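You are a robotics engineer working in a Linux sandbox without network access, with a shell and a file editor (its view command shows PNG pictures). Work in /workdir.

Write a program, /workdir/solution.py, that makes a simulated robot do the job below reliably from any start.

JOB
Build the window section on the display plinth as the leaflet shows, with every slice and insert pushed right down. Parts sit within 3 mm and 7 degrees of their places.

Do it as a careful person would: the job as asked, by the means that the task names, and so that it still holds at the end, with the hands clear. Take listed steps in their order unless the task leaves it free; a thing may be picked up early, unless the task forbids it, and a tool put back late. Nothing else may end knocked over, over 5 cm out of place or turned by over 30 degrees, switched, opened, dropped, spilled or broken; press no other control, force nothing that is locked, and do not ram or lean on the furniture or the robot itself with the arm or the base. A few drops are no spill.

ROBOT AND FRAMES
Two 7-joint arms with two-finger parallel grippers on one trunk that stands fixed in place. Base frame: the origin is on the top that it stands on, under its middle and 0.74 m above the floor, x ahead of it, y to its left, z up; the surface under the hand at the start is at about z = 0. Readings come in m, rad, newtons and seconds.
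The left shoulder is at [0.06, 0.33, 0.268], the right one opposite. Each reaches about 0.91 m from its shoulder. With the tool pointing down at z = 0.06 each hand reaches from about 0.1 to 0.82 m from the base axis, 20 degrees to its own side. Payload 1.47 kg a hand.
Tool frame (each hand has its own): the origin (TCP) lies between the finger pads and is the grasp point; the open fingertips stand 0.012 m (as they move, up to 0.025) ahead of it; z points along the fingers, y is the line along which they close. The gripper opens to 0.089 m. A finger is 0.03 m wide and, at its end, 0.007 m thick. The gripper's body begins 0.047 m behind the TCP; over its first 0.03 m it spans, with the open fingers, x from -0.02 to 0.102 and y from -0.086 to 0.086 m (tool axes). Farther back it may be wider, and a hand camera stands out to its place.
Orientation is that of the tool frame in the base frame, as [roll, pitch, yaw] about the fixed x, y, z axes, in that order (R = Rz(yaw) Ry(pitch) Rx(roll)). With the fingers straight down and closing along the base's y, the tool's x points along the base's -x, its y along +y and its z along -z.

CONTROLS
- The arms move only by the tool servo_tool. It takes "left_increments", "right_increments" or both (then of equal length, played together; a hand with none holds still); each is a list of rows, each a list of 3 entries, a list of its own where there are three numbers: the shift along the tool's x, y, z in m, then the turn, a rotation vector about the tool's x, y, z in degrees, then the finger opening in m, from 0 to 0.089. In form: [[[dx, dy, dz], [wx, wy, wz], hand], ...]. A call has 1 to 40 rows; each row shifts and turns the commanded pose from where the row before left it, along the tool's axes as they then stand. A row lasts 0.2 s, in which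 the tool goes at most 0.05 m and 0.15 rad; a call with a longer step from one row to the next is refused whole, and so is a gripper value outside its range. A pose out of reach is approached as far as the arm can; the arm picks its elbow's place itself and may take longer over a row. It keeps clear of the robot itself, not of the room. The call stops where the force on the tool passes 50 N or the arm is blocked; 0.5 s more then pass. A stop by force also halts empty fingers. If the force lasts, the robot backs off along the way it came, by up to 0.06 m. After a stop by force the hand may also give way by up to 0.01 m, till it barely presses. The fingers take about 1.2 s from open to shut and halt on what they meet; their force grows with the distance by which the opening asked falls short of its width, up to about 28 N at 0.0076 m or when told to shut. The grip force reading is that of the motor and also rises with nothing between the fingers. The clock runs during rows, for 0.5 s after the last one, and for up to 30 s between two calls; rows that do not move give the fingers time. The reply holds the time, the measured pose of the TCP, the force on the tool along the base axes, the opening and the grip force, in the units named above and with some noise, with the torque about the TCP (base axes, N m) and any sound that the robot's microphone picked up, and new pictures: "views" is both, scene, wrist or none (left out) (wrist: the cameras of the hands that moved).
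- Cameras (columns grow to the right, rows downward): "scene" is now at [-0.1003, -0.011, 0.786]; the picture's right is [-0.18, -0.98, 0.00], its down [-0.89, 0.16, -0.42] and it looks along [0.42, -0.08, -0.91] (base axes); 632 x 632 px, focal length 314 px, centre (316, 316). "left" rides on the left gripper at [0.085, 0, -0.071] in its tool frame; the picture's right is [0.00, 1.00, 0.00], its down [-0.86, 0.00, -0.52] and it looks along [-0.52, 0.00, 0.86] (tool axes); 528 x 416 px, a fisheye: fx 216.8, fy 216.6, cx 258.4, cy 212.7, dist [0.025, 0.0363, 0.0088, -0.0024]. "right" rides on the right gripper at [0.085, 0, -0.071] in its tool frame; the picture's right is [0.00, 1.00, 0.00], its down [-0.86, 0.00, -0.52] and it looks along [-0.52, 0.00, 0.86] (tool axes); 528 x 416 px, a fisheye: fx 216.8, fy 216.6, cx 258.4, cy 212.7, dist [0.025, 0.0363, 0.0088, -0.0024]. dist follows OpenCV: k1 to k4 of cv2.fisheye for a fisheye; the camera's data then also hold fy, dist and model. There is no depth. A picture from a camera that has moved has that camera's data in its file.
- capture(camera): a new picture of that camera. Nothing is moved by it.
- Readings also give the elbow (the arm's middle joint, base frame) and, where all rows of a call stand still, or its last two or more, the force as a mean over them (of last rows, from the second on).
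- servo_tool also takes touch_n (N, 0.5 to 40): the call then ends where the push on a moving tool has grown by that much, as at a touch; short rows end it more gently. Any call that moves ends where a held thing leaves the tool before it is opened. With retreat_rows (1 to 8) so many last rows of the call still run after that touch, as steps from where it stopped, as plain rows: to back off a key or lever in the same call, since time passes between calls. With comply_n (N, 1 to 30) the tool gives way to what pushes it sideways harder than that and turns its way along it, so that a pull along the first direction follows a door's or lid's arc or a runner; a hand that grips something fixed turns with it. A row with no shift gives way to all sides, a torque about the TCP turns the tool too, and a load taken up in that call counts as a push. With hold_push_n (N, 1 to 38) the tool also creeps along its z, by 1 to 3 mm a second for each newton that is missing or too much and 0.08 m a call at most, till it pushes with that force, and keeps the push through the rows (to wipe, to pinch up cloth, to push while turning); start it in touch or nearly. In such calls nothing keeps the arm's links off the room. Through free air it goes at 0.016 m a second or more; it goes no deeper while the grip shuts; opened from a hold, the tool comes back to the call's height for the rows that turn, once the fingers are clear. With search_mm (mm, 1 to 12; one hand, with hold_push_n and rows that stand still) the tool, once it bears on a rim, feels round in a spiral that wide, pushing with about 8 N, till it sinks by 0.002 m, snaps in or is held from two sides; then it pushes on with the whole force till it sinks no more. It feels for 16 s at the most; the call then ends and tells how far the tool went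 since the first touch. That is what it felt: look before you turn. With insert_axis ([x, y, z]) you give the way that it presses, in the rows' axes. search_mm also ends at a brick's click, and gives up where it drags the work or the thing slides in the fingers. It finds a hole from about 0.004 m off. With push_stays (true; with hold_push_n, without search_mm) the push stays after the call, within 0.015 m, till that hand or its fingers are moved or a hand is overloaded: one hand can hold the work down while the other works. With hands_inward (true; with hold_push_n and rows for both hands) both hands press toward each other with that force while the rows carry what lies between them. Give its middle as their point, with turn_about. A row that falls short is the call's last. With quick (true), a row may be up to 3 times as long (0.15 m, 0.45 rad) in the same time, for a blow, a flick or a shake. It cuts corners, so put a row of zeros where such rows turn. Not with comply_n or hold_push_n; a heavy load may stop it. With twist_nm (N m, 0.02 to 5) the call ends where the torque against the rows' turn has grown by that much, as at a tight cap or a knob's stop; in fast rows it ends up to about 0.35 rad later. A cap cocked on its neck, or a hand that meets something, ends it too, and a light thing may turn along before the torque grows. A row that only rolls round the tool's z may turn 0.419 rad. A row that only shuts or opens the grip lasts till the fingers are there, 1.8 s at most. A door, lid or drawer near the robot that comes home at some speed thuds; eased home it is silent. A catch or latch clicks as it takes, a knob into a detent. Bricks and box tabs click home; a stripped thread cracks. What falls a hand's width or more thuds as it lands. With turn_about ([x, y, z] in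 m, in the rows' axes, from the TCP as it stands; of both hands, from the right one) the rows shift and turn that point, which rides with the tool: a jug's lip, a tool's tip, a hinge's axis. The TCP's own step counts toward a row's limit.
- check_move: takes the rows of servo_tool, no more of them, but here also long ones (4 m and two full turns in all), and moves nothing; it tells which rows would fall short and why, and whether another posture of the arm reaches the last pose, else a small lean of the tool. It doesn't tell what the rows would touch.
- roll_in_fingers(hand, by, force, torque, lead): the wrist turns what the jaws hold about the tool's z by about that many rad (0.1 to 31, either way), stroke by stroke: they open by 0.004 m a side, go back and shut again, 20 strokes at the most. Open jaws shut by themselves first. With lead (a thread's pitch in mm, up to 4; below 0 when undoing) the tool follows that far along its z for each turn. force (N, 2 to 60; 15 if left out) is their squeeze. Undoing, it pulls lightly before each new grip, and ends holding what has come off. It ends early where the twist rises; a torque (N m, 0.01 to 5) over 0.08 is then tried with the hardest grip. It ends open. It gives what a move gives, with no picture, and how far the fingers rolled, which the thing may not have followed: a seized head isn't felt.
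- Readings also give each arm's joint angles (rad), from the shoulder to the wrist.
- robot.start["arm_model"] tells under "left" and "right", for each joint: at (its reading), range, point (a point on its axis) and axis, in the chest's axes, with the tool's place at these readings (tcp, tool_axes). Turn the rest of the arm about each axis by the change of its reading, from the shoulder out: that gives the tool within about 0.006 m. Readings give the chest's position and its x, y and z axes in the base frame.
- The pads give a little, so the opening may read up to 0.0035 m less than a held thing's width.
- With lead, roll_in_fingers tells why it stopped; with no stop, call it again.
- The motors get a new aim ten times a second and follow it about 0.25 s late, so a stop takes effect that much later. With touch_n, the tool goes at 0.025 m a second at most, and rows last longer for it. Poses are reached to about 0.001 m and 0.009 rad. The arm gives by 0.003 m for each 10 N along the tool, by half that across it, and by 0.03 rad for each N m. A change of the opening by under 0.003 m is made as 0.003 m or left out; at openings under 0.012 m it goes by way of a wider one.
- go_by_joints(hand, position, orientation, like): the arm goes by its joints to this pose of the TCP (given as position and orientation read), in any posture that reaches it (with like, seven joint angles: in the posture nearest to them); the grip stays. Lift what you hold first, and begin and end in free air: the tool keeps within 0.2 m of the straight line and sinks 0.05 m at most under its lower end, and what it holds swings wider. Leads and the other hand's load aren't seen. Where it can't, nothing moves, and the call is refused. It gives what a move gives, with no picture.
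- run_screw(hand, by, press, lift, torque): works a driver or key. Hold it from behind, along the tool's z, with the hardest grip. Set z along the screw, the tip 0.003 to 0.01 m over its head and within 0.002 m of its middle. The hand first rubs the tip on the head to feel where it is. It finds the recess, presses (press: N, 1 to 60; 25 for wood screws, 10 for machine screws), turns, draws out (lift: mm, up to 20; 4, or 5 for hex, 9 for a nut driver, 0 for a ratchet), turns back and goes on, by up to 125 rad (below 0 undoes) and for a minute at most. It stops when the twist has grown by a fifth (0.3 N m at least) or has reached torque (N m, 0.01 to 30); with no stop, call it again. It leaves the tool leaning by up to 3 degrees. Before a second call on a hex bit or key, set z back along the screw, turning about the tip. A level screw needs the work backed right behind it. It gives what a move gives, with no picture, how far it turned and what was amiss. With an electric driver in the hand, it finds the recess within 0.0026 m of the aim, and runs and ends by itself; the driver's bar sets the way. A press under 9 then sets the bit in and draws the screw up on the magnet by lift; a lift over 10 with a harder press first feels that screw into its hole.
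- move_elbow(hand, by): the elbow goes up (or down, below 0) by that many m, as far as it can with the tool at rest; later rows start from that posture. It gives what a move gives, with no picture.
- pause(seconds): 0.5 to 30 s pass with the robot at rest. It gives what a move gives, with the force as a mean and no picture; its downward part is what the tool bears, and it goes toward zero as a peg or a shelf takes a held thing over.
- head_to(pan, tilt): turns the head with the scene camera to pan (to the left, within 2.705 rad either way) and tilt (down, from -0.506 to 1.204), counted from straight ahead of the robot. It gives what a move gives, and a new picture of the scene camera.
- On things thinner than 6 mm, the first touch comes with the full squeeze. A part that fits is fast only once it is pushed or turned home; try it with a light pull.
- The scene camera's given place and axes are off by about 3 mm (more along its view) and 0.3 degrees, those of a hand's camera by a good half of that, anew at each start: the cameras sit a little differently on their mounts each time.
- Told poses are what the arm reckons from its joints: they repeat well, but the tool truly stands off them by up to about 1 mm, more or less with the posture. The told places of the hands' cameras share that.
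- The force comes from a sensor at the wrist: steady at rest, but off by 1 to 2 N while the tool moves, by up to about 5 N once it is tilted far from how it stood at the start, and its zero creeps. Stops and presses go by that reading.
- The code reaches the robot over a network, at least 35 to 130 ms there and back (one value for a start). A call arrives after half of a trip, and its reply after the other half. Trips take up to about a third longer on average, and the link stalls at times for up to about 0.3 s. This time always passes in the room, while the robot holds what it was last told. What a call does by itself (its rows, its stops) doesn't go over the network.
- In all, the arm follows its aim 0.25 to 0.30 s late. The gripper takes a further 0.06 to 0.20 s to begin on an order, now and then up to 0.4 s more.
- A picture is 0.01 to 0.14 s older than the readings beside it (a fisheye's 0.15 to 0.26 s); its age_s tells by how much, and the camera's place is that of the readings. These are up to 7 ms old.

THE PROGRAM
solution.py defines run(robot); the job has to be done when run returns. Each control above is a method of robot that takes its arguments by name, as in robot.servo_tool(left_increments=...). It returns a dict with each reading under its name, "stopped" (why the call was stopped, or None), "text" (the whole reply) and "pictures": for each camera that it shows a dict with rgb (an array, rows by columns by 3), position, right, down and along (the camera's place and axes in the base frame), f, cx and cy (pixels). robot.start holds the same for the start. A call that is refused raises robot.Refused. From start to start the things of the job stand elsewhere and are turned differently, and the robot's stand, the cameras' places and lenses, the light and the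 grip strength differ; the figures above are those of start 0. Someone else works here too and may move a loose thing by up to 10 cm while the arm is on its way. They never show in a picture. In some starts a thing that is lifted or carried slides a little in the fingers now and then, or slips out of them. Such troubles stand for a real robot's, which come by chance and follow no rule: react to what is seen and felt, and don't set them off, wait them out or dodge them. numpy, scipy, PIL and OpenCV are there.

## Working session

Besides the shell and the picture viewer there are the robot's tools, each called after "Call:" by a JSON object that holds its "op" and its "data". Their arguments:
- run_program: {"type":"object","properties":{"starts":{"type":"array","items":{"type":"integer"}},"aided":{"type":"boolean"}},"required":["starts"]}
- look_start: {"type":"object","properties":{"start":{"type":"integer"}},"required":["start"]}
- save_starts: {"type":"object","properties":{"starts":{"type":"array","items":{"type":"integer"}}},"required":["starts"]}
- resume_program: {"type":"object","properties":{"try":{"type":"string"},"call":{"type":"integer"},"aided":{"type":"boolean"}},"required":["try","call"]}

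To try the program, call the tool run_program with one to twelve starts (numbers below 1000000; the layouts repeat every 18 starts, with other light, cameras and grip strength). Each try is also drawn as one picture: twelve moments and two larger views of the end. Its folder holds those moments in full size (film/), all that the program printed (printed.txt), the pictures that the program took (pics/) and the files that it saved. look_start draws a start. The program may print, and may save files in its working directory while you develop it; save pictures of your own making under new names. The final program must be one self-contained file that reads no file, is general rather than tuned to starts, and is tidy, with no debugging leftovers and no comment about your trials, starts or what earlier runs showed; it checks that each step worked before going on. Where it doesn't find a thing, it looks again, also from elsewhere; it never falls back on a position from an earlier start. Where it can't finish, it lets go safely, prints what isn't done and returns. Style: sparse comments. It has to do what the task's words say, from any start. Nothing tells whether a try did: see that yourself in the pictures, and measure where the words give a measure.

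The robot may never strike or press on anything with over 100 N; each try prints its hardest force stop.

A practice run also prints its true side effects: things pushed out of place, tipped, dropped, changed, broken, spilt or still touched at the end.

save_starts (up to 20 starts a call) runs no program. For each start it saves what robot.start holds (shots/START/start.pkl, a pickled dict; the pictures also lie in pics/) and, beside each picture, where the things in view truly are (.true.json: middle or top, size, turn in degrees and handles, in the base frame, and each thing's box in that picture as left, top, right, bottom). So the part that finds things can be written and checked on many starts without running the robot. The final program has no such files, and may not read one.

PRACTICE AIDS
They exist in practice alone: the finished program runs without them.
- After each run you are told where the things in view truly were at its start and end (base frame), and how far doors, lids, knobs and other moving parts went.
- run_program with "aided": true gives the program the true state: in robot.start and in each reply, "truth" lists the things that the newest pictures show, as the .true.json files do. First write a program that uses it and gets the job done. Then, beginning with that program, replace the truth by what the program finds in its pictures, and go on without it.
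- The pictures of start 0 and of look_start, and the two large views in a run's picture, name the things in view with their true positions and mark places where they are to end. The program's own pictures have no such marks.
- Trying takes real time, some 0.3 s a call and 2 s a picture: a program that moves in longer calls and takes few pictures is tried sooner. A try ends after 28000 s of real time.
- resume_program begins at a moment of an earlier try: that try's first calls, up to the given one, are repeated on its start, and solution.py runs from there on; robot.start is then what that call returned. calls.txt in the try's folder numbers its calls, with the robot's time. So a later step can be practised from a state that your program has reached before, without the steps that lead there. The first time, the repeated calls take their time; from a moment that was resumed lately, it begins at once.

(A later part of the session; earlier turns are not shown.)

Call:
{"op": "run_program", "data": {"starts": [0,3], "aided": true}}

```text
start 0: the program ran to its end; ended at 2198 s after 1342 calls; force stops 0; side effects: pressed on stud wall with the arm or base; picture: runs/035_start0/film.png
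truly, at the start (base frame, m): cill slice middle [0.3, 0.052, 0.02], turned -63.0 degrees; frame slice middle [0.193, -0.376, 0.025], turned 104.0 degrees; sash slice middle [0.066, 0.163, 0.03], turned -20.0 degrees; bead slice middle [0.306, -0.45, 0.045], turned -81.0 degrees; glazing slice middle [0.381, -0.364, 0.038], turned -142.0 degrees; square steel insert middle [0.401, -0.465, 0.037], turned 31.0 degrees; wide steel insert middle [0.353, 0.256, 0.042], turned -18.0 degrees; yellow foam insert middle [0.416, -0.071, 0.04], turned 3.0 degrees; green foam insert middle [0.418, -0.113, 0.045], turned 3.0 degrees; blue glazing bridge middle [0.421, -0.153, 0.052], turned -87.0 degrees; display plinth middle [0.26, -0.15, 0.016], turned -90.0 degrees; insert holder middle [0.418, -0.113, 0.011], turned -87.0 degrees; leaflet middle [0.584, -0.181, 0.133], turned -94.0 degrees
truly, at the end (base frame, m): cill slice middle [0.3, 0.052, 0.02], turned -63.0 degrees; frame slice middle [0.193, -0.376, 0.025], turned 104.0 degrees; sash slice middle [0.066, 0.163, 0.03], turned -20.0 degrees; bead slice middle [0.284, -0.45, 0.045], turned -79.0 degrees; glazing slice middle [0.372, -0.351, 0.014], turned -143.0 degrees; square steel insert middle [0.384, -0.466, 0.015], turned 32.0 degrees; wide steel insert middle [0.359, 0.244, 0.042], turned -20.0 degrees; yellow foam insert middle [0.461, 0.16, 0.035], turned 45.0 degrees; green foam insert middle [0.334, -0.106, 0.024], turned 109.0 degrees; blue glazing bridge middle [0.42, -0.153, 0.052], turned -87.0 degrees; insert holder middle [0.418, -0.113, 0.011], turned -87.0 degrees; display plinth middle [0.26, -0.15, 0.016], turned -90.0 degrees
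green foam the fingers missed it; green foam the fingers missed it; green foam the fingers missed it; green foam it slipped out of the fingers; green foam the fingers missed it; green foam the fingers missed it; green foam FAILED; yellow foam up 1; bead up 0; glazing it is not to be seen; glazing it is not to be seen; glazing it is not to be seen; glazing it is not to be seen; glazing it is not to be seen; glazing it is not to be seen; glazing FAILED; square steel it is not to be seen; square steel it is not to be seen; square steel it is not to be seen; square steel it is not to be seen; square steel it is not to be seen; square steel it is not to be seen; square steel FAILED; wide steel up 0 | built 0 real 2189

start 3: the program ran to its end; ended at 1784 s after 906 calls; force stops 0; side effects: none; picture: runs/035_start3/film.png
truly, at the start (base frame, m): cill slice middle [0.297, 0.078, 0.02], turned -57.0 degrees; frame slice middle [0.285, -0.384, 0.025], turned 80.0 degrees; sash slice middle [0.388, 0.241, 0.03], turned -56.0 degrees; bead slice middle [0.358, -0.453, 0.045], turned -91.0 degrees; glazing slice middle [0.555, -0.292, 0.038], turned -90.0 degrees; square steel insert middle [0.433, -0.504, 0.037], turned -10.0 degrees; wide steel insert middle [0.339, 0.328, 0.042], turned -179.0 degrees; yellow foam insert middle [0.534, -0.091, 0.04], turned -4.0 degrees; green foam insert middle [0.531, -0.133, 0.045], turned -4.0 degrees; blue glazing bridge middle [0.528, -0.172, 0.052], turned -94.0 degrees; display plinth middle [0.36, -0.15, 0.016], turned -90.0 degrees; insert holder middle [0.531, -0.133, 0.011], turned -94.0 degrees; leaflet middle [0.698, -0.039, 0.133], turned -94.0 degrees
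truly, at the end (base frame, m): cill slice middle [0.297, 0.078, 0.02], turned -57.0 degrees; frame slice middle [0.285, -0.384, 0.025], turned 80.0 degrees; sash slice middle [0.388, 0.241, 0.03], turned -56.0 degrees; bead slice middle [0.377, -0.451, 0.011], turned -88.0 degrees; glazing slice middle [0.38, -0.361, 0.038], turned 0.0 degrees; square steel insert middle [0.46, -0.481, 0.037], turned -179.0 degrees; wide steel insert middle [0.339, 0.4, 0.042], turned 135.0 degrees; yellow foam insert middle [0.534, -0.089, 0.04], turned -4.0 degrees; green foam insert middle [0.459, -0.401, 0.04], turned -1.0 degrees; blue glazing bridge middle [0.528, -0.173, 0.052], turned -94.0 degrees
solution.py:537: RuntimeWarning: invalid value encountered in cast
  cv2.fillConvexPoly(mask, cv2.convexHull((at * 16).round().astype(np.int32)), 1, shift=4)
  s = (x.conj() * x).real
green foam up 1; yellow foam it is not where it was; bead no arm can take it; bead no arm can take it; bead no arm can take it; bead no arm can take it; bead no arm can take it; bead no arm can take it; bead FAILED; glazing it is not to be seen; glazing it is not to be seen; glazing it is not to be seen; glazing it is not to be seen; glazing up 5; square steel up 1; wide steel it is not to be seen; wide steel it is not to be seen; elf, r, before, *a); return r
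  File "solution.py", line 1144, in search
    shape, found = SHAPES[name], [self.locate(name, views, area)]
                                  ~~~~~~~~~~~^^^^^^^^^^^^^^^^^^^
  File "solution.py", line 1593, in new
    r = old(self, *a, **k); after(self, r, before, *a); return r
  File "solution.py", line 1139, in locate
    for score, guess in candidates(views, SHAPES[name], *area, others, count=6, base=base)]
                        ~~~~~~~~~~^^^^^^^^^^^^^^^^^^^^^^^^^^^^^^^^^^^^^^^^^^^^^^^^^^^^^^^^
  File "solution.py", line 565, in candidates
    field = plan_view(views, filled and shape.colour, levels, np.add(lo, -half * cell), np.add(hi, half * cell), cell)
  File "solution.py", line 529, in plan_view
    return (total / (weight + 2e4)).astype(np.float32)
           ^^^^^^^^^^^^^^^^^^^^^^^^^^^^^^^
AttributeError: 'float' object has no attribute 'astype'
 | built 0 real 1939
```

```bash
cd /workdir/runs; awk '/DROPPED green/{p=1} p' 035_start0/log.txt | grep -v "no go\|  locate" | cut -c1-190 | head -95
```

```text
[78 140] DROPPED green foam
[90 159]   search green foam q 0.78 err [-0.6  1.4 -0.6] yaw -0.4 tilt 90/90
[102 180]   match find green foam 8 q 0.76 moved [   0.2   -0.1   80.1 -179.7   -0.1    0.2] err [-0.5  1.5 -0.5] yaw -0.3 tilt 90/90
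[102 180] FOUND green foam [373.6 -89.3  23.3] err [-0.5  1.5 -0.5] yaw -0.3 tilt 90/90
[114 186] --- green foam left cost 9.9 w 0.041 lean 30->-60 yaw 18->45 short 0 final False up 1
[121 202]   match take green foam 2 q 0.71 moved [-0.2 -0.   0.2  0.4 -0.1 -0.2] err [-0.6  1.2 -0.2] yaw -0.2 tilt 89/90
[127 209] PRINT green foam the fingers missed it
[139 226]   search green foam q 0.71 err [-0.5  1.4 -0.7] yaw 0.2 tilt 89/90
[151 246]   match find green foam 8 q 0.75 moved [ -0.2  -0.1  80.1 179.6   1.3   0.5] err [-0.6  1.3 -0.3] yaw 0.5 tilt 90/90
[151 246] FOUND green foam [374.5 -88.6  23.5] err [-0.6  1.3 -0.3] yaw 0.5 tilt 90/90
[163 252] --- green foam left cost 9.9 w 0.041 lean 30->-60 yaw 18->45 short 0 final False up 1
[170 268]   match take green foam 2 q 0.70 moved [-0.3 -0.   0.3  0.9 -0.5 -0.3] err [-0.7  0.7  0.4] yaw 1.0 tilt 89/90
[177 277] PRINT green foam the fingers missed it
[189 294]   search green foam q 0.69 err [-1.2  1.   0.6] yaw -0.4 tilt 91/90
[201 315]   match find green foam 8 q 0.68 moved [  0.2  -0.   -0.1  -0.5  -0.9 180. ] err [-1.2  1.   1. ] yaw -0.0 tilt 90/90
[201 315] FOUND green foam [374.8 -87.7  24.9] err [-1.2  1.   1. ] yaw -0.0 tilt 90/90
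[213 321] --- green foam left cost 9.8 w 0.041 lean 30->-60 yaw 18->45 short 0 final False up 1
[220 337]   match take green foam 2 q 0.76 moved [-0.  -0.  -0.2  0.1  0.   0. ] err [-1.   1.1  1.1] yaw -0.1 tilt 90/90
[225 344] PRINT green foam the fingers missed it
[237 361]   search green foam q 0.73 err [-1.3  0.8  0.4] yaw -0.1 tilt 89/90
[249 382]   match find green foam 8 q 0.75 moved [  -0.2    0.8   -0.    -0.3    0.7 -179.5] err [-1.3  0.8  0.9] yaw 0.1 tilt 90/90
[249 382] FOUND green foam [375.7 -85.8  24.8] err [-1.3  0.8  0.9] yaw 0.1 tilt 90/90
[261 388] --- green foam left cost 9.8 w 0.041 lean 30->-60 yaw 18->45 short 0 final False up 1
[268 405]   match take green foam 2 q 0.76 moved [-0.1 -0.   0.   0.2 -0.1 -0.2] err [-1.3  0.7  1. ] yaw 0.1 tilt 90/90
[275 414] PRINT green foam it slipped out of the fingers
[287 432]   search green foam q 0.68 err [-1.2  1.3  0.5] yaw -0.1 tilt 91/90
[299 453]   match find green foam 8 q 0.68 moved [  0.5   0.2   0.   -0.7  -0.7 179.6] err [-1.1  1.1  0.6] yaw 0.4 tilt 90/90
[299 453] FOUND green foam [369.3 -92.9  24.5] err [-1.1  1.1  0.6] yaw 0.4 tilt 90/90
[311 459] --- green foam left cost 10.1 w 0.041 lean 30->-60 yaw 20->45 short 0 final False up 1
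[318 475]   match take green foam 2 q 0.77 moved [-0.4 -0.   0.1  0.6  0.1 -0.4] err [-1.1  0.8  1. ] yaw 0.4 tilt 89/90
[323 482] PRINT green foam the fingers missed it
[335 499]   search green foam q 0.69 err [-0.6  1.1  0.7] yaw -0.6 tilt 90/90
[347 520]   match find green foam 8 q 0.70 moved [ -0.3   0.   80.1 179.9   0.2   0.7] err [-0.7  1.1  0.8] yaw -0.2 tilt 90/90
[347 520] FOUND green foam [369.9 -92.3  24.7] err [-0.7  1.1  0.8] yaw -0.2 tilt 90/90
[359 526] --- green foam left cost 10.1 w 0.041 lean 30->-60 yaw 20->45 short 0 final False up 1
[366 542]   match take green foam 2 q 0.77 moved [-0.3 -0.  -0.2  0.6  0.1  0.3] err [-0.5  0.9  1.2] yaw -0.2 tilt 89/90
[373 550] PRINT green foam the fingers missed it
[377 556] --- yellow foam right cost 0.7 w 0.012 lean -14->-15 yaw -176->-76 short 0 final True up 1
[384 570]   match take yellow foam 2 q 0.69 moved [ 1.2 -0.9  0.   0.7 -0.1 -1.7] err [-0.1 -0.5  0. ] yaw -1.0 tilt 1/0
[392 582] DROPPED yellow foam
[404 601]   search yellow foam q 0.77 err [ 0.3 -0.2 -0.3] yaw -0.2 tilt 76/77
[416 622]   match find yellow foam 8 q 0.78 moved [  0.    0.   70.1 179.8  -0.1  -0. ] err [ 0.3 -0.3 -0.3] yaw -0.5 tilt 104/77
[416 622] FOUND yellow foam [411.3 -66.5  42.4] err [ 0.3 -0.3 -0.3] yaw -0.5 tilt 76/77
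[420 631] --- yellow foam left cost 5.5 w 0.012 lean 16->-60 yaw 25->45 short 0 final False up 1
[427 644]   match take yellow foam 2 q 0.69 moved [-0.1  1.3  0.8  0.3  1.4  0.3] err [-0.7  0.6  0.6] yaw -0.9 tilt 75/77
[434 654]   track yellow foam slid [-0.5  0.  -0.   0.  -2.  -0. ] q None err [0.  0.8 1.4] yaw -0.2 tilt 77/76 gap 7.00
[436 658]   track yellow foam slid [ 0.   0.   0.9 -0.   0.2  0. ] q None err [-0.2  0.4  0.7] yaw -0.1 tilt 2/1 gap 7.00
[438 661]   track yellow foam slid [ 0.  0. -0.  0.  0.  0.] q None err [-0.4  0.1 -0. ] yaw -0.2 tilt 0/1 gap 7.00
[438 661]   sight yellow foam [0. 0. 0. 0. 0. 0.] q [0.69]
[448 675]    creep 0.7:3 0.6:5 0.6:8 0.6:10 0.6:13 side [-2.   0.5] xy [ 0.5 -0.1] gap 7.40
[448 675]    lever [18.6 17.1] limit 12
[449 676]   track yellow foam slid [ 0.   0.  -0.  -0.   0.2  0. ] q None err [-0.5 -0.1  0.6] yaw -0.2 tilt 0/0 gap 7.40
[464 698]   search yellow foam q 0.79 err [-1.7  0.5  1.1] yaw -0.1 tilt 0/0
[464 698] FOUND yellow foam [459.2 160.6   1.1] err [-1.7  0.5  1.1] yaw -0.1 tilt 0/0
[468 709] --- bead right cost 0.0 w 0.02 lean 0->0 yaw -171->-180 short 0 final True up 1
[470 714]   match take bead 1 q 0.82 moved [0.6 0.2 0.  0.  0.  1.4] err [ 0.2 -0.3 -0. ] yaw 1.2 tilt 0/0
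[481 730] DROPPED bead
[493 748]   search bead q 0.71 err [-0.6 -0.1 -0.1] yaw -0.5 tilt 0/0
[493 748] FOUND bead [ 283.4 -450.1   -0.1] err [-0.6 -0.1 -0.1] yaw -0.5 tilt 0/0
[495 748] --- glazing right cost 0.0 w 0.028 lean -0->0 yaw -142->-90 short 0 final True up 1
[497 758]   match take glazing 1 q 0.85 moved [ 0.3  0.3  0.  -0.  -0.  -0.1] err [ 0.  -0.6 -0.5] yaw -0.5 tilt 0/0
[508 775] DROPPED glazing
[520 796]   search glazing q 0.17 err [104.4  37.6  41.5] yaw -131.7 tilt 0/90
[520 796] PRINT glazing it is not to be seen
[570 893]   search glazing q 0.28 err [337.8 631.3  23.5] yaw 52.8 tilt 0/90
[575 928]    stop: stopped in row 4 (left hand): the arm was blocked (hand on something o z 170.80
[577 929]    stop: stopped in row 7 (left hand): the arm was blocked (hand on something o z 170.80
[580 939]   search glazing q 0.33 err [363.  586.8  23.5] yaw -126.3 tilt 0/90
[594 974]   match find glazing 4 q 0.32 moved [ -37.1    0.3   36.6 -127.2    1.9 -126.8] err [363.1 587.2  22.4] yaw 153.4 tilt 90/90
[594 974] PRINT glazing it is not to be seen
[644 1044]   search glazing q 0.30 err [345.5 747.6  41.5] yaw -128.4 tilt 0/90
[651 1083]    stop: stopped in row 12 (left hand): the arm was blocked (hand on something  z 171.90
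[653 1086]    stop: stopped in row 7 (left hand): the arm was blocked (hand on something o z 171.00
[655 1089]    stop: stopped in row 18 (left hand): the arm was blocked (hand on something  z 170.80
[671 1098]   search glazing q 0.36 err [362.9 586.   23.5] yaw 53.0 tilt 0/90
[685 1126]   match find glazing 3 q 0.34 moved [ 37.9  -0.3  37.   -1.6 -90.9   0.3] err [363.1 585.6  22.5] yaw 178.9 tilt 91/90
[685 1126] PRINT glazing it is not to be seen
[735 1195]   search glazing q 0.29 err [345.5 736.   41.5] yaw 53.4 tilt 0/90
[742 1234]    stop: stopped in row 11 (left hand): the arm was blocked (hand on something  z 171.70
[744 1237]    stop: stopped in row 4 (left hand): the arm was blocked (hand on something o z 171.80
[746 1238]    stop: stopped in row 6 (left hand): the arm was blocked (hand on something o z 172.00
[762 1243]   search glazing q 0.38 err [363.1 722.6  23.5] yaw -127.4 tilt 0/90
[776 1272]   match find glazing 3 q 0.34 moved [   0.1    0.2   74.  -176.1   -1.6   -1.3] err [360.4 723.2  22.6] yaw -126.4 tilt 176/90
[776 1272] PRINT glazing it is not to be seen
[826 1342]   search glazing q 0.28 err [345.7 713.2  41.5] yaw 53.4 tilt 0/90
[833 1380]    stop: stopped in row 12 (left hand): the arm was blocked (hand on something  z 169.70
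[835 1384]    stop: stopped in row 7 (left hand): the arm was blocked (hand on something o z 168.20
[837 1387]    stop: stopped in row 20 (left hand): the arm was blocked (hand on something  z 169.00
[852 1396]   search glazing q 0.34 err [363.5 747.7  23.5] yaw -126.9 tilt 0/90
[866 1425]   match find glazing 3 q 0.32 moved [ -36.8   -0.7   34.8 -127.2    3.  -125.9] err [364.6 748.3  20.4] yaw 159.5 tilt 91/90
[866 1425] PRINT glazing it is not to be seen
[918 1496]   search glazing q 0.31 err [345.6 747.1  41.5] yaw -128.1 tilt 0/90
[925 1534]    stop: stopped in row 12 (left hand): the arm was blocked (hand on something  z 171.60
[927 1538]    stop: stopped in row 7 (left hand): the arm was blocked (hand on something o z 171.20
[929 1541]    stop: stopped in row 18 (left hand): the arm was blocked (hand on something  z 170.80
```

```bash
cd /workdir/dev; ls -la; wc -l *.py; cat mk.sh; cat core.py
```

```text
total 356
drwxr-xr-x 4 agent agent  4096 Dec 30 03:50 .
drwxr-xr-x 8 agent agent  4096 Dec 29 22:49 ..
-rw-r--r-- 1 agent agent   500 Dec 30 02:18 J.py
-rw-r--r-- 1 agent agent  2266 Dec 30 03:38 T.py
-rw-r--r-- 1 agent agent  8435 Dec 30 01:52 arm.py
-rw-r--r-- 1 agent agent  1980 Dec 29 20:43 base.py
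-rw-r--r-- 1 agent agent  7716 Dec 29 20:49 bundle.py
-rw-r--r-- 1 agent agent 12680 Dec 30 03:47 core.py
-rw-r--r-- 1 agent agent   163 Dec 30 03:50 ed.py
-rw-r--r-- 1 agent agent  1191 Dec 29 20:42 ex1.py
-rw-r--r-- 1 agent agent  2190 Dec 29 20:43 ex2.py
-rw-r--r-- 1 agent agent  1753 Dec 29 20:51 ex3.py
-rw-r--r-- 1 agent agent  1073 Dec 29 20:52 ex4.py
-rw-r--r-- 1 agent agent  3340 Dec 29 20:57 ex5.py
-rw-r--r-- 1 agent agent   630 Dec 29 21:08 ex6.py
-rw-r--r-- 1 agent agent  1291 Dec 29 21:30 ex7.py
-rw-r--r-- 1 agent agent   926 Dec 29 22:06 ex8.py
-rw-r--r-- 1 agent agent  1488 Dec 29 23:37 ex9.py
-rw-r--r-- 1 agent agent  8650 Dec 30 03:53 harness.py
-rw-r--r-- 1 agent agent 28064 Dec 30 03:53 job.py
-rw-r--r-- 1 agent agent 14271 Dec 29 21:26 job0.py
-rw-r--r-- 1 agent agent 19930 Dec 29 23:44 job1.py
-rw-r--r-- 1 agent agent   284 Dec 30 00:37 mk.sh
-rw-r--r-- 1 agent agent   152 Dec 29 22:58 mk1.sh
-rw-r--r-- 1 agent agent   734 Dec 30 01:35 mkhand.py
drwxr-xr-x 2 agent agent  4096 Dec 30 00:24 old1
drwxr-xr-x 2 agent agent  4096 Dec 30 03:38 old2
-rw-r--r-- 1 agent agent  4861 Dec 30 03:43 parts.py
-rw-r--r-- 1 agent agent  6071 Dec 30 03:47 plan.py
-rw-r--r-- 1 agent agent   428 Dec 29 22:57 show.py
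-rw-r--r-- 1 agent agent  1742 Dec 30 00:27 t1.py
-rw-r--r-- 1 agent agent   674 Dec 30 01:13 t10.py
-rw-r--r-- 1 agent agent   477 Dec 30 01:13 t11.py
-rw-r--r-- 1 agent agent  1526 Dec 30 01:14 t12.py
-rw-r--r-- 1 agent agent   420 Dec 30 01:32 t13.py
-rw-r--r-- 1 agent agent   379 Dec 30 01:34 t14.py
-rw-r--r-- 1 agent agent  2203 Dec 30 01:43 t15.py
-rw-r--r-- 1 agent agent  1033 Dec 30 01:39 t16.py
-rw-r--r-- 1 agent agent   376 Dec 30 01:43 t17.py
-rw-r--r-- 1 agent agent   720 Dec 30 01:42 t18.py
-rw-r--r-- 1 agent agent  1554 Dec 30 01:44 t19.py
-rw-r--r-- 1 agent agent  1945 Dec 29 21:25 t2.py
-rw-r--r-- 1 agent agent   960 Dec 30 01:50 t20.py
-rw-r--r-- 1 agent agent   621 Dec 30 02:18 t21.py
-rw-r--r-- 1 agent agent  1373 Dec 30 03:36 t22.py
-rw-r--r-- 1 agent agent   814 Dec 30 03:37 t23.py
-rw-r--r-- 1 agent agent  1240 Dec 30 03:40 t24.py
-rw-r--r-- 1 agent agent   714 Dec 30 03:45 t25.py
-rw-r--r-- 1 agent agent  1078 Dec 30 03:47 t26.py
-rw-r--r-- 1 agent agent   612 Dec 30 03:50 t27.py
-rw-r--r-- 1 agent agent  1022 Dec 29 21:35 t3.py
-rw-r--r-- 1 agent agent   269 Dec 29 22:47 t4.py
-rw-r--r-- 1 agent agent   988 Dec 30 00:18 t5.py
-rw-r--r-- 1 agent agent   893 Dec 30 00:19 t6.py
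-rw-r--r-- 1 agent agent  1254 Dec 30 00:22 t7.py
-rw-r--r-- 1 agent agent   573 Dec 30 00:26 t8.py
-rw-r--r-- 1 agent agent  1202 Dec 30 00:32 t9.py
-rw-r--r-- 1 agent agent 14625 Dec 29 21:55 tmp.py
-rw-r--r-- 1 agent agent 12658 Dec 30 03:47 vision.py
-rw-r--r-- 1 agent agent  1795 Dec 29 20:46 vt.py
    12 J.py
    39 T.py
   197 arm.py
    40 base.py
   119 bundle.py
   323 core.py
     5 ed.py
    28 ex1.py
    45 ex2.py
    32 ex3.py
    24 ex4.py
    54 ex5.py
    11 ex6.py
    25 ex7.py
    16 ex8.py
    29 ex9.py
   164 harness.py
   562 job.py
   264 job0.py
   345 job1.py
    16 mkhand.py
    93 parts.py
   122 plan.py
    10 show.py
    34 t1.py
    11 t10.py
    11 t11.py
    28 t12.py
     9 t13.py
     7 t14.py
    34 t15.py
    18 t16.py
     7 t17.py
    14 t18.py
    18 t19.py
    37 t2.py
    14 t20.py
    13 t21.py
    25 t22.py
    14 t23.py
    19 t24.py
    11 t25.py
    19 t26.py
    10 t27.py
    22 t3.py
     7 t4.py
    20 t5.py
    16 t6.py
    15 t7.py
    10 t8.py
    21 t9.py
   256 tmp.py
   231 vision.py
    34 vt.py
  3560 total
cd /workdir/dev
if [ "$1" = final ]; then cat core.py parts.py vision.py arm.py plan.py job.py > ../solution.py
else cat core.py parts.py vision.py arm.py plan.py job.py harness.py | sed "s/^#OPTS/OPT.update($1)/" > ../solution.py; fi
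python3 -c "exec(open('../solution.py').read())"
import collections
import contextlib
import copy
import functools
import itertools
import math

import cv2
import numpy as np
from scipy import ndimage, signal
from scipy.spatial.transform import Rotation

MM = 1e-3
DEG = math.pi / 180
EX, EY, EZ = np.eye(3)


# ---------------------------------------------------------------- poses

def rot(vec):
    return Rotation.from_rotvec(np.asarray(vec, float)).as_matrix()


def rotvec(R):
    return Rotation.from_matrix(R).as_rotvec()


def pose(p=(0, 0, 0), R=None):
    T = np.eye(4)
    T[:3, 3] = p
    if R is not None:
        T[:3, :3] = R
    return T


def flat(x, y, yaw=0.0, z=0.0):
    return pose((x, y, z), rot(EZ * yaw))


def inv(T):
    return pose(-T[:3, :3].T @ T[:3, 3], T[:3, :3].T)


def apply(T, P):
    return np.asarray(P, float) @ T[:3, :3].T + T[:3, 3]


def shifted(T, d):
    return pose(T[:3, 3] + d, T[:3, :3])


def raised(T, by):
    return shifted(T, EZ * by)


def yaw_of(T):
    return math.atan2(T[1, 0], T[0, 0])


def wrap(a, period=2 * math.pi):
    return (a + period / 2) % period - period / 2


def unit(v):
    return v / (np.linalg.norm(v, axis=-1, keepdims=True) + 1e-12)


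def corners(box):
    return np.array([[x, y, z] for x in box[:, 0] for y in box[:, 1] for z in box[:, 2]])


def grid(lo, hi, cell, z=0.0):
    X, Y = np.meshgrid(np.arange(lo[0], hi[0], cell), np.arange(lo[1], hi[1], cell))
    return np.stack([X, Y, np.full_like(X, z)], -1)


def rectangle(x0, x1, y0, y1):
    return [(x0, y0), (x1, y0), (x1, y1), (x0, y1)]


# ---------------------------------------------------------------- shapes (sizes in mm)

OUTLINE, RIM, HOLE, CREASE = range(4)


class Shape:
    """Edges to match in pictures and boxes that fill the thing, in its own frame (origin under its middle)."""

    def __init__(self, height, colour, turns=1):
        self.height, self.colour, self.turns = height * MM, colour, turns
        self.edges, self.boxes, self.mark = [], [], None

    def box(self, x0, x1, y0, y1, z0=0, z1=None):
        z1 = self.height / MM if z1 is None else z1
        self.boxes.append(np.array([[x0, y0, z0], [x1, y1, z1]]) * MM)
        return self

    def rim(self, polygon, kind=RIM, skip=(), foot=False):
        """Anticlockwise border of the bright top face, and with foot that of the opposite face too."""
        for z, normal in [(self.height / MM, EZ), (0, -EZ)][:1 + foot]:
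            P = np.array([(x, y, z) for x, y in polygon]) * MM
            for i, (a, b) in enumerate(zip(P, np.roll(P, -1, 0))):
                if i not in skip:
                    self.edges.append((a, b, normal, unit(np.cross(b - a, EZ)) * (-1 if kind == HOLE else 1), kind))
        return self

    def loft(self, rings, skip=(), top=True):
        """Outline edges of the solid through anticlockwise rings, given as (polygon, z) from the foot up."""
        L = [np.array([(x, y, z) for x, y in polygon]) * MM for polygon, z in rings]
        n = len(L[0])
        N = [unit(np.cross(np.roll(a, -1, 0) - a, b - a)) for a, b in zip(L, L[1:])]
        faces = [np.tile(-EZ, (n, 1))] + N + [np.tile(EZ, (n, 1))]
        for k, ring in enumerate(L):
            for i in range(n):
                if (top or k < len(N)) and (k > 0 or i not in skip):
                    self.edges.append((ring[i], ring[(i + 1) % n], faces[k][i], faces[k + 1][i], OUTLINE))
                if k < len(N) and np.cross(N[k][i - 1], N[k][i])[2] > 0 and i not in skip and (i - 1) % n not in skip:
                    self.edges.append((ring[i], L[k + 1][i], N[k][i - 1], N[k][i], OUTLINE))
        return self

    def strip(self, a, b, z0=0, z1=None):
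        """The borders of a band that runs up a side between two points, given in anticlockwise order."""
        a, b = np.array([(*a, z0), (*b, z0)]) * MM
        up, along = EZ * (self.height if z1 is None else (z1 - z0) * MM), unit(b - a)
        borders = [(a, a + up, -along), (b, b + up, along), (a, b, -EZ), (a + up, b + up, EZ)]
        for start, end, outward in borders[:3 if z1 is None else 4]:
            self.edges.append((start, end, np.cross(along, EZ), outward, CREASE))
        return self

    def marked(self, colour, x0, x1, y0, y1, z0, z1):
        """Name the box by whose colour it is sought when it has tumbled, if that isn't its first box."""
        self.mark = colour, np.array([[x0, y0, z0], [x1, y1, z1]]) * MM
        return self

    def sample(self, spacing=1.5 * MM, margin=0.8 * MM):
        rows = []
        for edge, (a, b, n1, n2, kind) in enumerate(self.edges):
            length = np.linalg.norm(b - a)
            t = (b - a) / length
            n = max(1, int((length - 2 * margin) / spacing))
            for s in margin + (np.arange(n) + 0.5) / n * (length - 2 * margin):
                rows.append([*(a + t * s), *t, *n1, *n2, kind, edge])
        rows = np.array(rows)
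        self.points, self.tangent, self.n1, self.n2 = (rows[:, 3 * i:3 * i + 3] for i in range(4))
        self.kind, self.edge = rows[:, 12:].T.astype(int)
        return self

    def shaded(self):
        """The same with no face taken for bright, as in the shade of the fingers."""
        shape = copy.copy(self)
        shape.kind = np.where(self.kind == RIM, CREASE, self.kind)
        return shape

    def middle(self, T):
        return apply(T, (0, 0, self.height / 2))


# ---------------------------------------------------------------- pictures

MAT = np.array([-0.08, -0.07])
GAMMA = 2.2


def chroma(rgb):
    r, g, b = np.moveaxis(np.log(rgb + 6.0), -1, 0)
    return r - g, b - g


def likeness(rgb, colour):
    """How much each pixel has the named colour, from 0 to 1; white and steel are greys lighter than the deck."""
    r, b = chroma(rgb)
    if colour == 'red':
        m = (r - np.maximum(b, 0) - 0.3) / 0.26
    elif colour == 'yellow':
        m = np.min([(-b - 2.7 * r) / 0.15, (-b - 0.2) / 0.12, (r + 0.06) / 0.06], 0)
    elif colour == 'green':
        m = (-np.maximum(r, b) - 0.13) / 0.08
    elif colour == 'blue':
        m = (b - r - 0.3) / 0.3
    elif colour == 'wood':
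        m = np.minimum(r - 0.06, -b - 0.14) / 0.1
    elif colour == 'pink':
        m = np.minimum(r - 0.14, b + 0.05) / 0.06
    else:
        m = np.min([(r + b - MAT.sum() - 0.02) / 0.08, (0.18 - np.hypot(r, b)) / 0.05,
                    (rgb[..., 1] / np.median(rgb[..., 1]) - 0.7) / 0.25], 0)
    return np.clip(m, 0, 1)


class Camera:
    """What has been learnt of a camera: how it truly sits on its mount, and its colour cast."""

    def __init__(self):
        self.mount, self.gain = np.eye(4), None


class View:
    def __init__(self, picture, camera, hand=None):
        self.camera, self.blockers = camera, [hand] if hand else []
        axes = Rotation.from_matrix(np.column_stack([picture[k] for k in ('right', 'down', 'along')])).as_matrix()
        self.told = pose(picture['position'], axes)
        self.focal = np.array([picture['f'], picture.get('fy', picture['f'])])
        self.centre = np.array([picture['cx'], picture['cy']])
        self.dist = picture.get('dist')
        self.rgb = picture['rgb'].astype(np.float32)
        self.valid = np.pad(np.ones(np.subtract(self.rgb.shape[:2], 8), np.float32), 4)
        if hand:
            down, right = np.indices(self.valid.shape) - self.centre[::-1, None, None]
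            self.valid *= (np.hypot(right, down) < 255) & (down < 132)
        if camera.gain is None:
            camera.gain = self.balance()
        self.rgb *= camera.gain
        self.light = self.rgb ** GAMMA

    @property
    def T(self):
        return self.told @ self.camera.mount

    def balance(self):
        """Gains that give the bench's mat its usual colour."""
        uv = self.project(grid((0.1, -0.55), (0.6, 0.5), 5 * MM).reshape(-1, 3))
        uv = uv[self.read(self.clear, uv)[:, 0] > 0.99]
        seen = np.column_stack(chroma(self.read(cv2.GaussianBlur(self.rgb, (0, 0), 1.5), uv)))
        mat = np.median(seen, 0)
        for _ in range(3):
            mat = np.median(seen[np.argsort(np.linalg.norm(seen - mat, axis=1))[:len(seen) // 2]], 0)
        return np.exp(np.insert(MAT - mat, 1, 0)).astype(np.float32)

    def project(self, P):
        c = apply(inv(self.T), P)
        if self.dist is None:
            return c[..., :2] / np.maximum(c[..., 2:], 1e-3) * self.focal + self.centre
        r = np.hypot(c[..., 0], c[..., 1]) + 1e-12
        a = np.minimum(np.arctan2(r, c[..., 2]), 1.5)
        k, s = self.dist, a * a
        a = a * (1 + s * (k[0] + s * (k[1] + s * (k[2] + s * k[3]))))
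        return c[..., :2] * (a / r)[..., None] * self.focal + self.centre

    def sees(self, P):
        """The share of the points that are in the picture and not behind the hand."""
        return self.read(self.clear, self.project(P)).mean()

    def clear(self):
        """The pixels that show the room and not the hand."""
        mask = self.valid.copy()
        for T, boxes in self.blockers:
            for box in boxes:
                hull = cv2.convexHull(self.project(apply(T, corners(box))).round().astype(np.int32))
                cv2.fillConvexPoly(mask, hull, 0.0)
        return cv2.erode(mask, np.ones((5, 5)))

    @staticmethod
    def read(image, uv):
        return np.stack([ndimage.map_coordinates(c, [uv[..., 1], uv[..., 0]], order=1)
                         for c in np.moveaxis(np.atleast_3d(image), -1, 0)], -1)


def hidden(P, eye, T, boxes, grow):
    """Whether the boxes of a thing at T stand between the points and the eye."""
    Ti = inv(T)
    o = apply(Ti, P)
    d = apply(Ti, eye) - o
    d[np.abs(d) < 1e-9] = 1e-9
    out = np.zeros(len(P), bool)
    for lo, hi in boxes:
        a, b = (lo - grow - o) / d, (hi + grow - o) / d
        near, far = np.minimum(a, b).max(1), np.maximum(a, b).min(1)
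        out |= (near < far) & (far > 0.01) & (near < 1)
    return out


def measure(view, shape, T, reach, blockers=()):
    """For each visible model point: its say, its place, px per m of shift, px to the edge seen, how clear that is.

    The points of one edge err together, so each has the less say the more of them there are."""
    R, eye = T[:3, :3], view.T[:3, 3]
    P = apply(T, shape.points)
    n1, n2 = shape.n1 @ R.T, shape.n2 @ R.T
    ray = unit(eye - P)
    f1, f2 = (n1 * ray).sum(1), (n2 * ray).sum(1)
    rim = shape.kind != OUTLINE
    bright = (shape.kind == HOLE) | (shape.kind == RIM) & (n1[:, 2] > 0.4)
    keep = np.where(rim, f1 > 0.1, f1 * f2 < 0)
    keep &= rim | ~hidden(P, eye, T, shape.boxes, -1.3 * MM)
    for Tb, boxes in [*view.blockers, *blockers]:
        keep &= ~hidden(P, eye, Tb, boxes, 0.5 * MM)
    uv = view.project(P)
    keep &= view.read(view.valid, uv)[:, 0] > 0.99
    index = np.flatnonzero(keep)
    P, uv, rim, bright = P[index], uv[index], rim[index], bright[index]
    J = np.stack([view.project(P + 1e-5 * e) - uv for e in np.eye(3)], -1) / 1e-5
    t = unit(np.einsum('nij,nj->ni', J, shape.tangent[index] @ R.T))
    n = t[:, ::-1] * [1, -1]
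    outward = np.where(rim[:, None], n2[index], n1[index] + n2[index])
    n *= np.sign(np.einsum('ni,nij,nj->n', n, J, outward))[:, None]
    g = np.einsum('ni,nij->nj', n, J)

    s = np.arange(-math.ceil(reach) - 3, math.ceil(reach) + 3.1, 0.5)
    line = uv[:, None] + n[:, None] * s[:, None]
    light = sum(view.read(view.light, line + t[:, None] * k) for k in (-1, 0, 1)) / 3
    profile = light ** (1 / GAMMA)

    def steepness(values):
        slope = ndimage.gaussian_filter1d(values, 1.0, axis=1, order=1) * 2
        return np.where(bright[:, None], np.maximum(-slope.mean(2), 0), np.sqrt((slope ** 2).mean(2)))

    strength, true = steepness(profile), steepness(light)
    score = strength / (strength + 12)
    if shape.colour not in ('white', 'steel'):
        like = likeness(profile, shape.colour)
        inner, outer = np.roll(like, 3, 1), np.roll(like, -3, 1)
        plain = 0.0 if shape.colour == 'red' or reach > 5 else 0.55
        score = score * (plain + (1 - plain) * np.where(rim[:, None], inner, np.clip(inner - outer, -1, 1)))
    peak = (strength >= np.roll(strength, 1, 1)) & (strength > np.roll(strength, -1, 1)) & (np.abs(s) <= reach)
    score = np.where(peak & (strength > 2.5), score, 0)
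    best = np.clip(np.argmax(score * np.exp(-0.7 * (s / reach) ** 2), 1), 3, len(s) - 4)
    rows = np.arange(len(P))
    at = best - 2 + np.argmax([true[rows, best + k] for k in range(-2, 3)], 0)
    a, b, c = (true[rows, at + k] for k in (-1, 0, 1))
    d = s[at] + 0.25 * np.clip((a - c) / np.minimum(a - 2 * b + c, -1e-6), -1, 1)
    edge = shape.edge[index]
    return 1 / (1 + 0.1 * np.bincount(edge)[edge]), P, g, d, score[rows, best]
```

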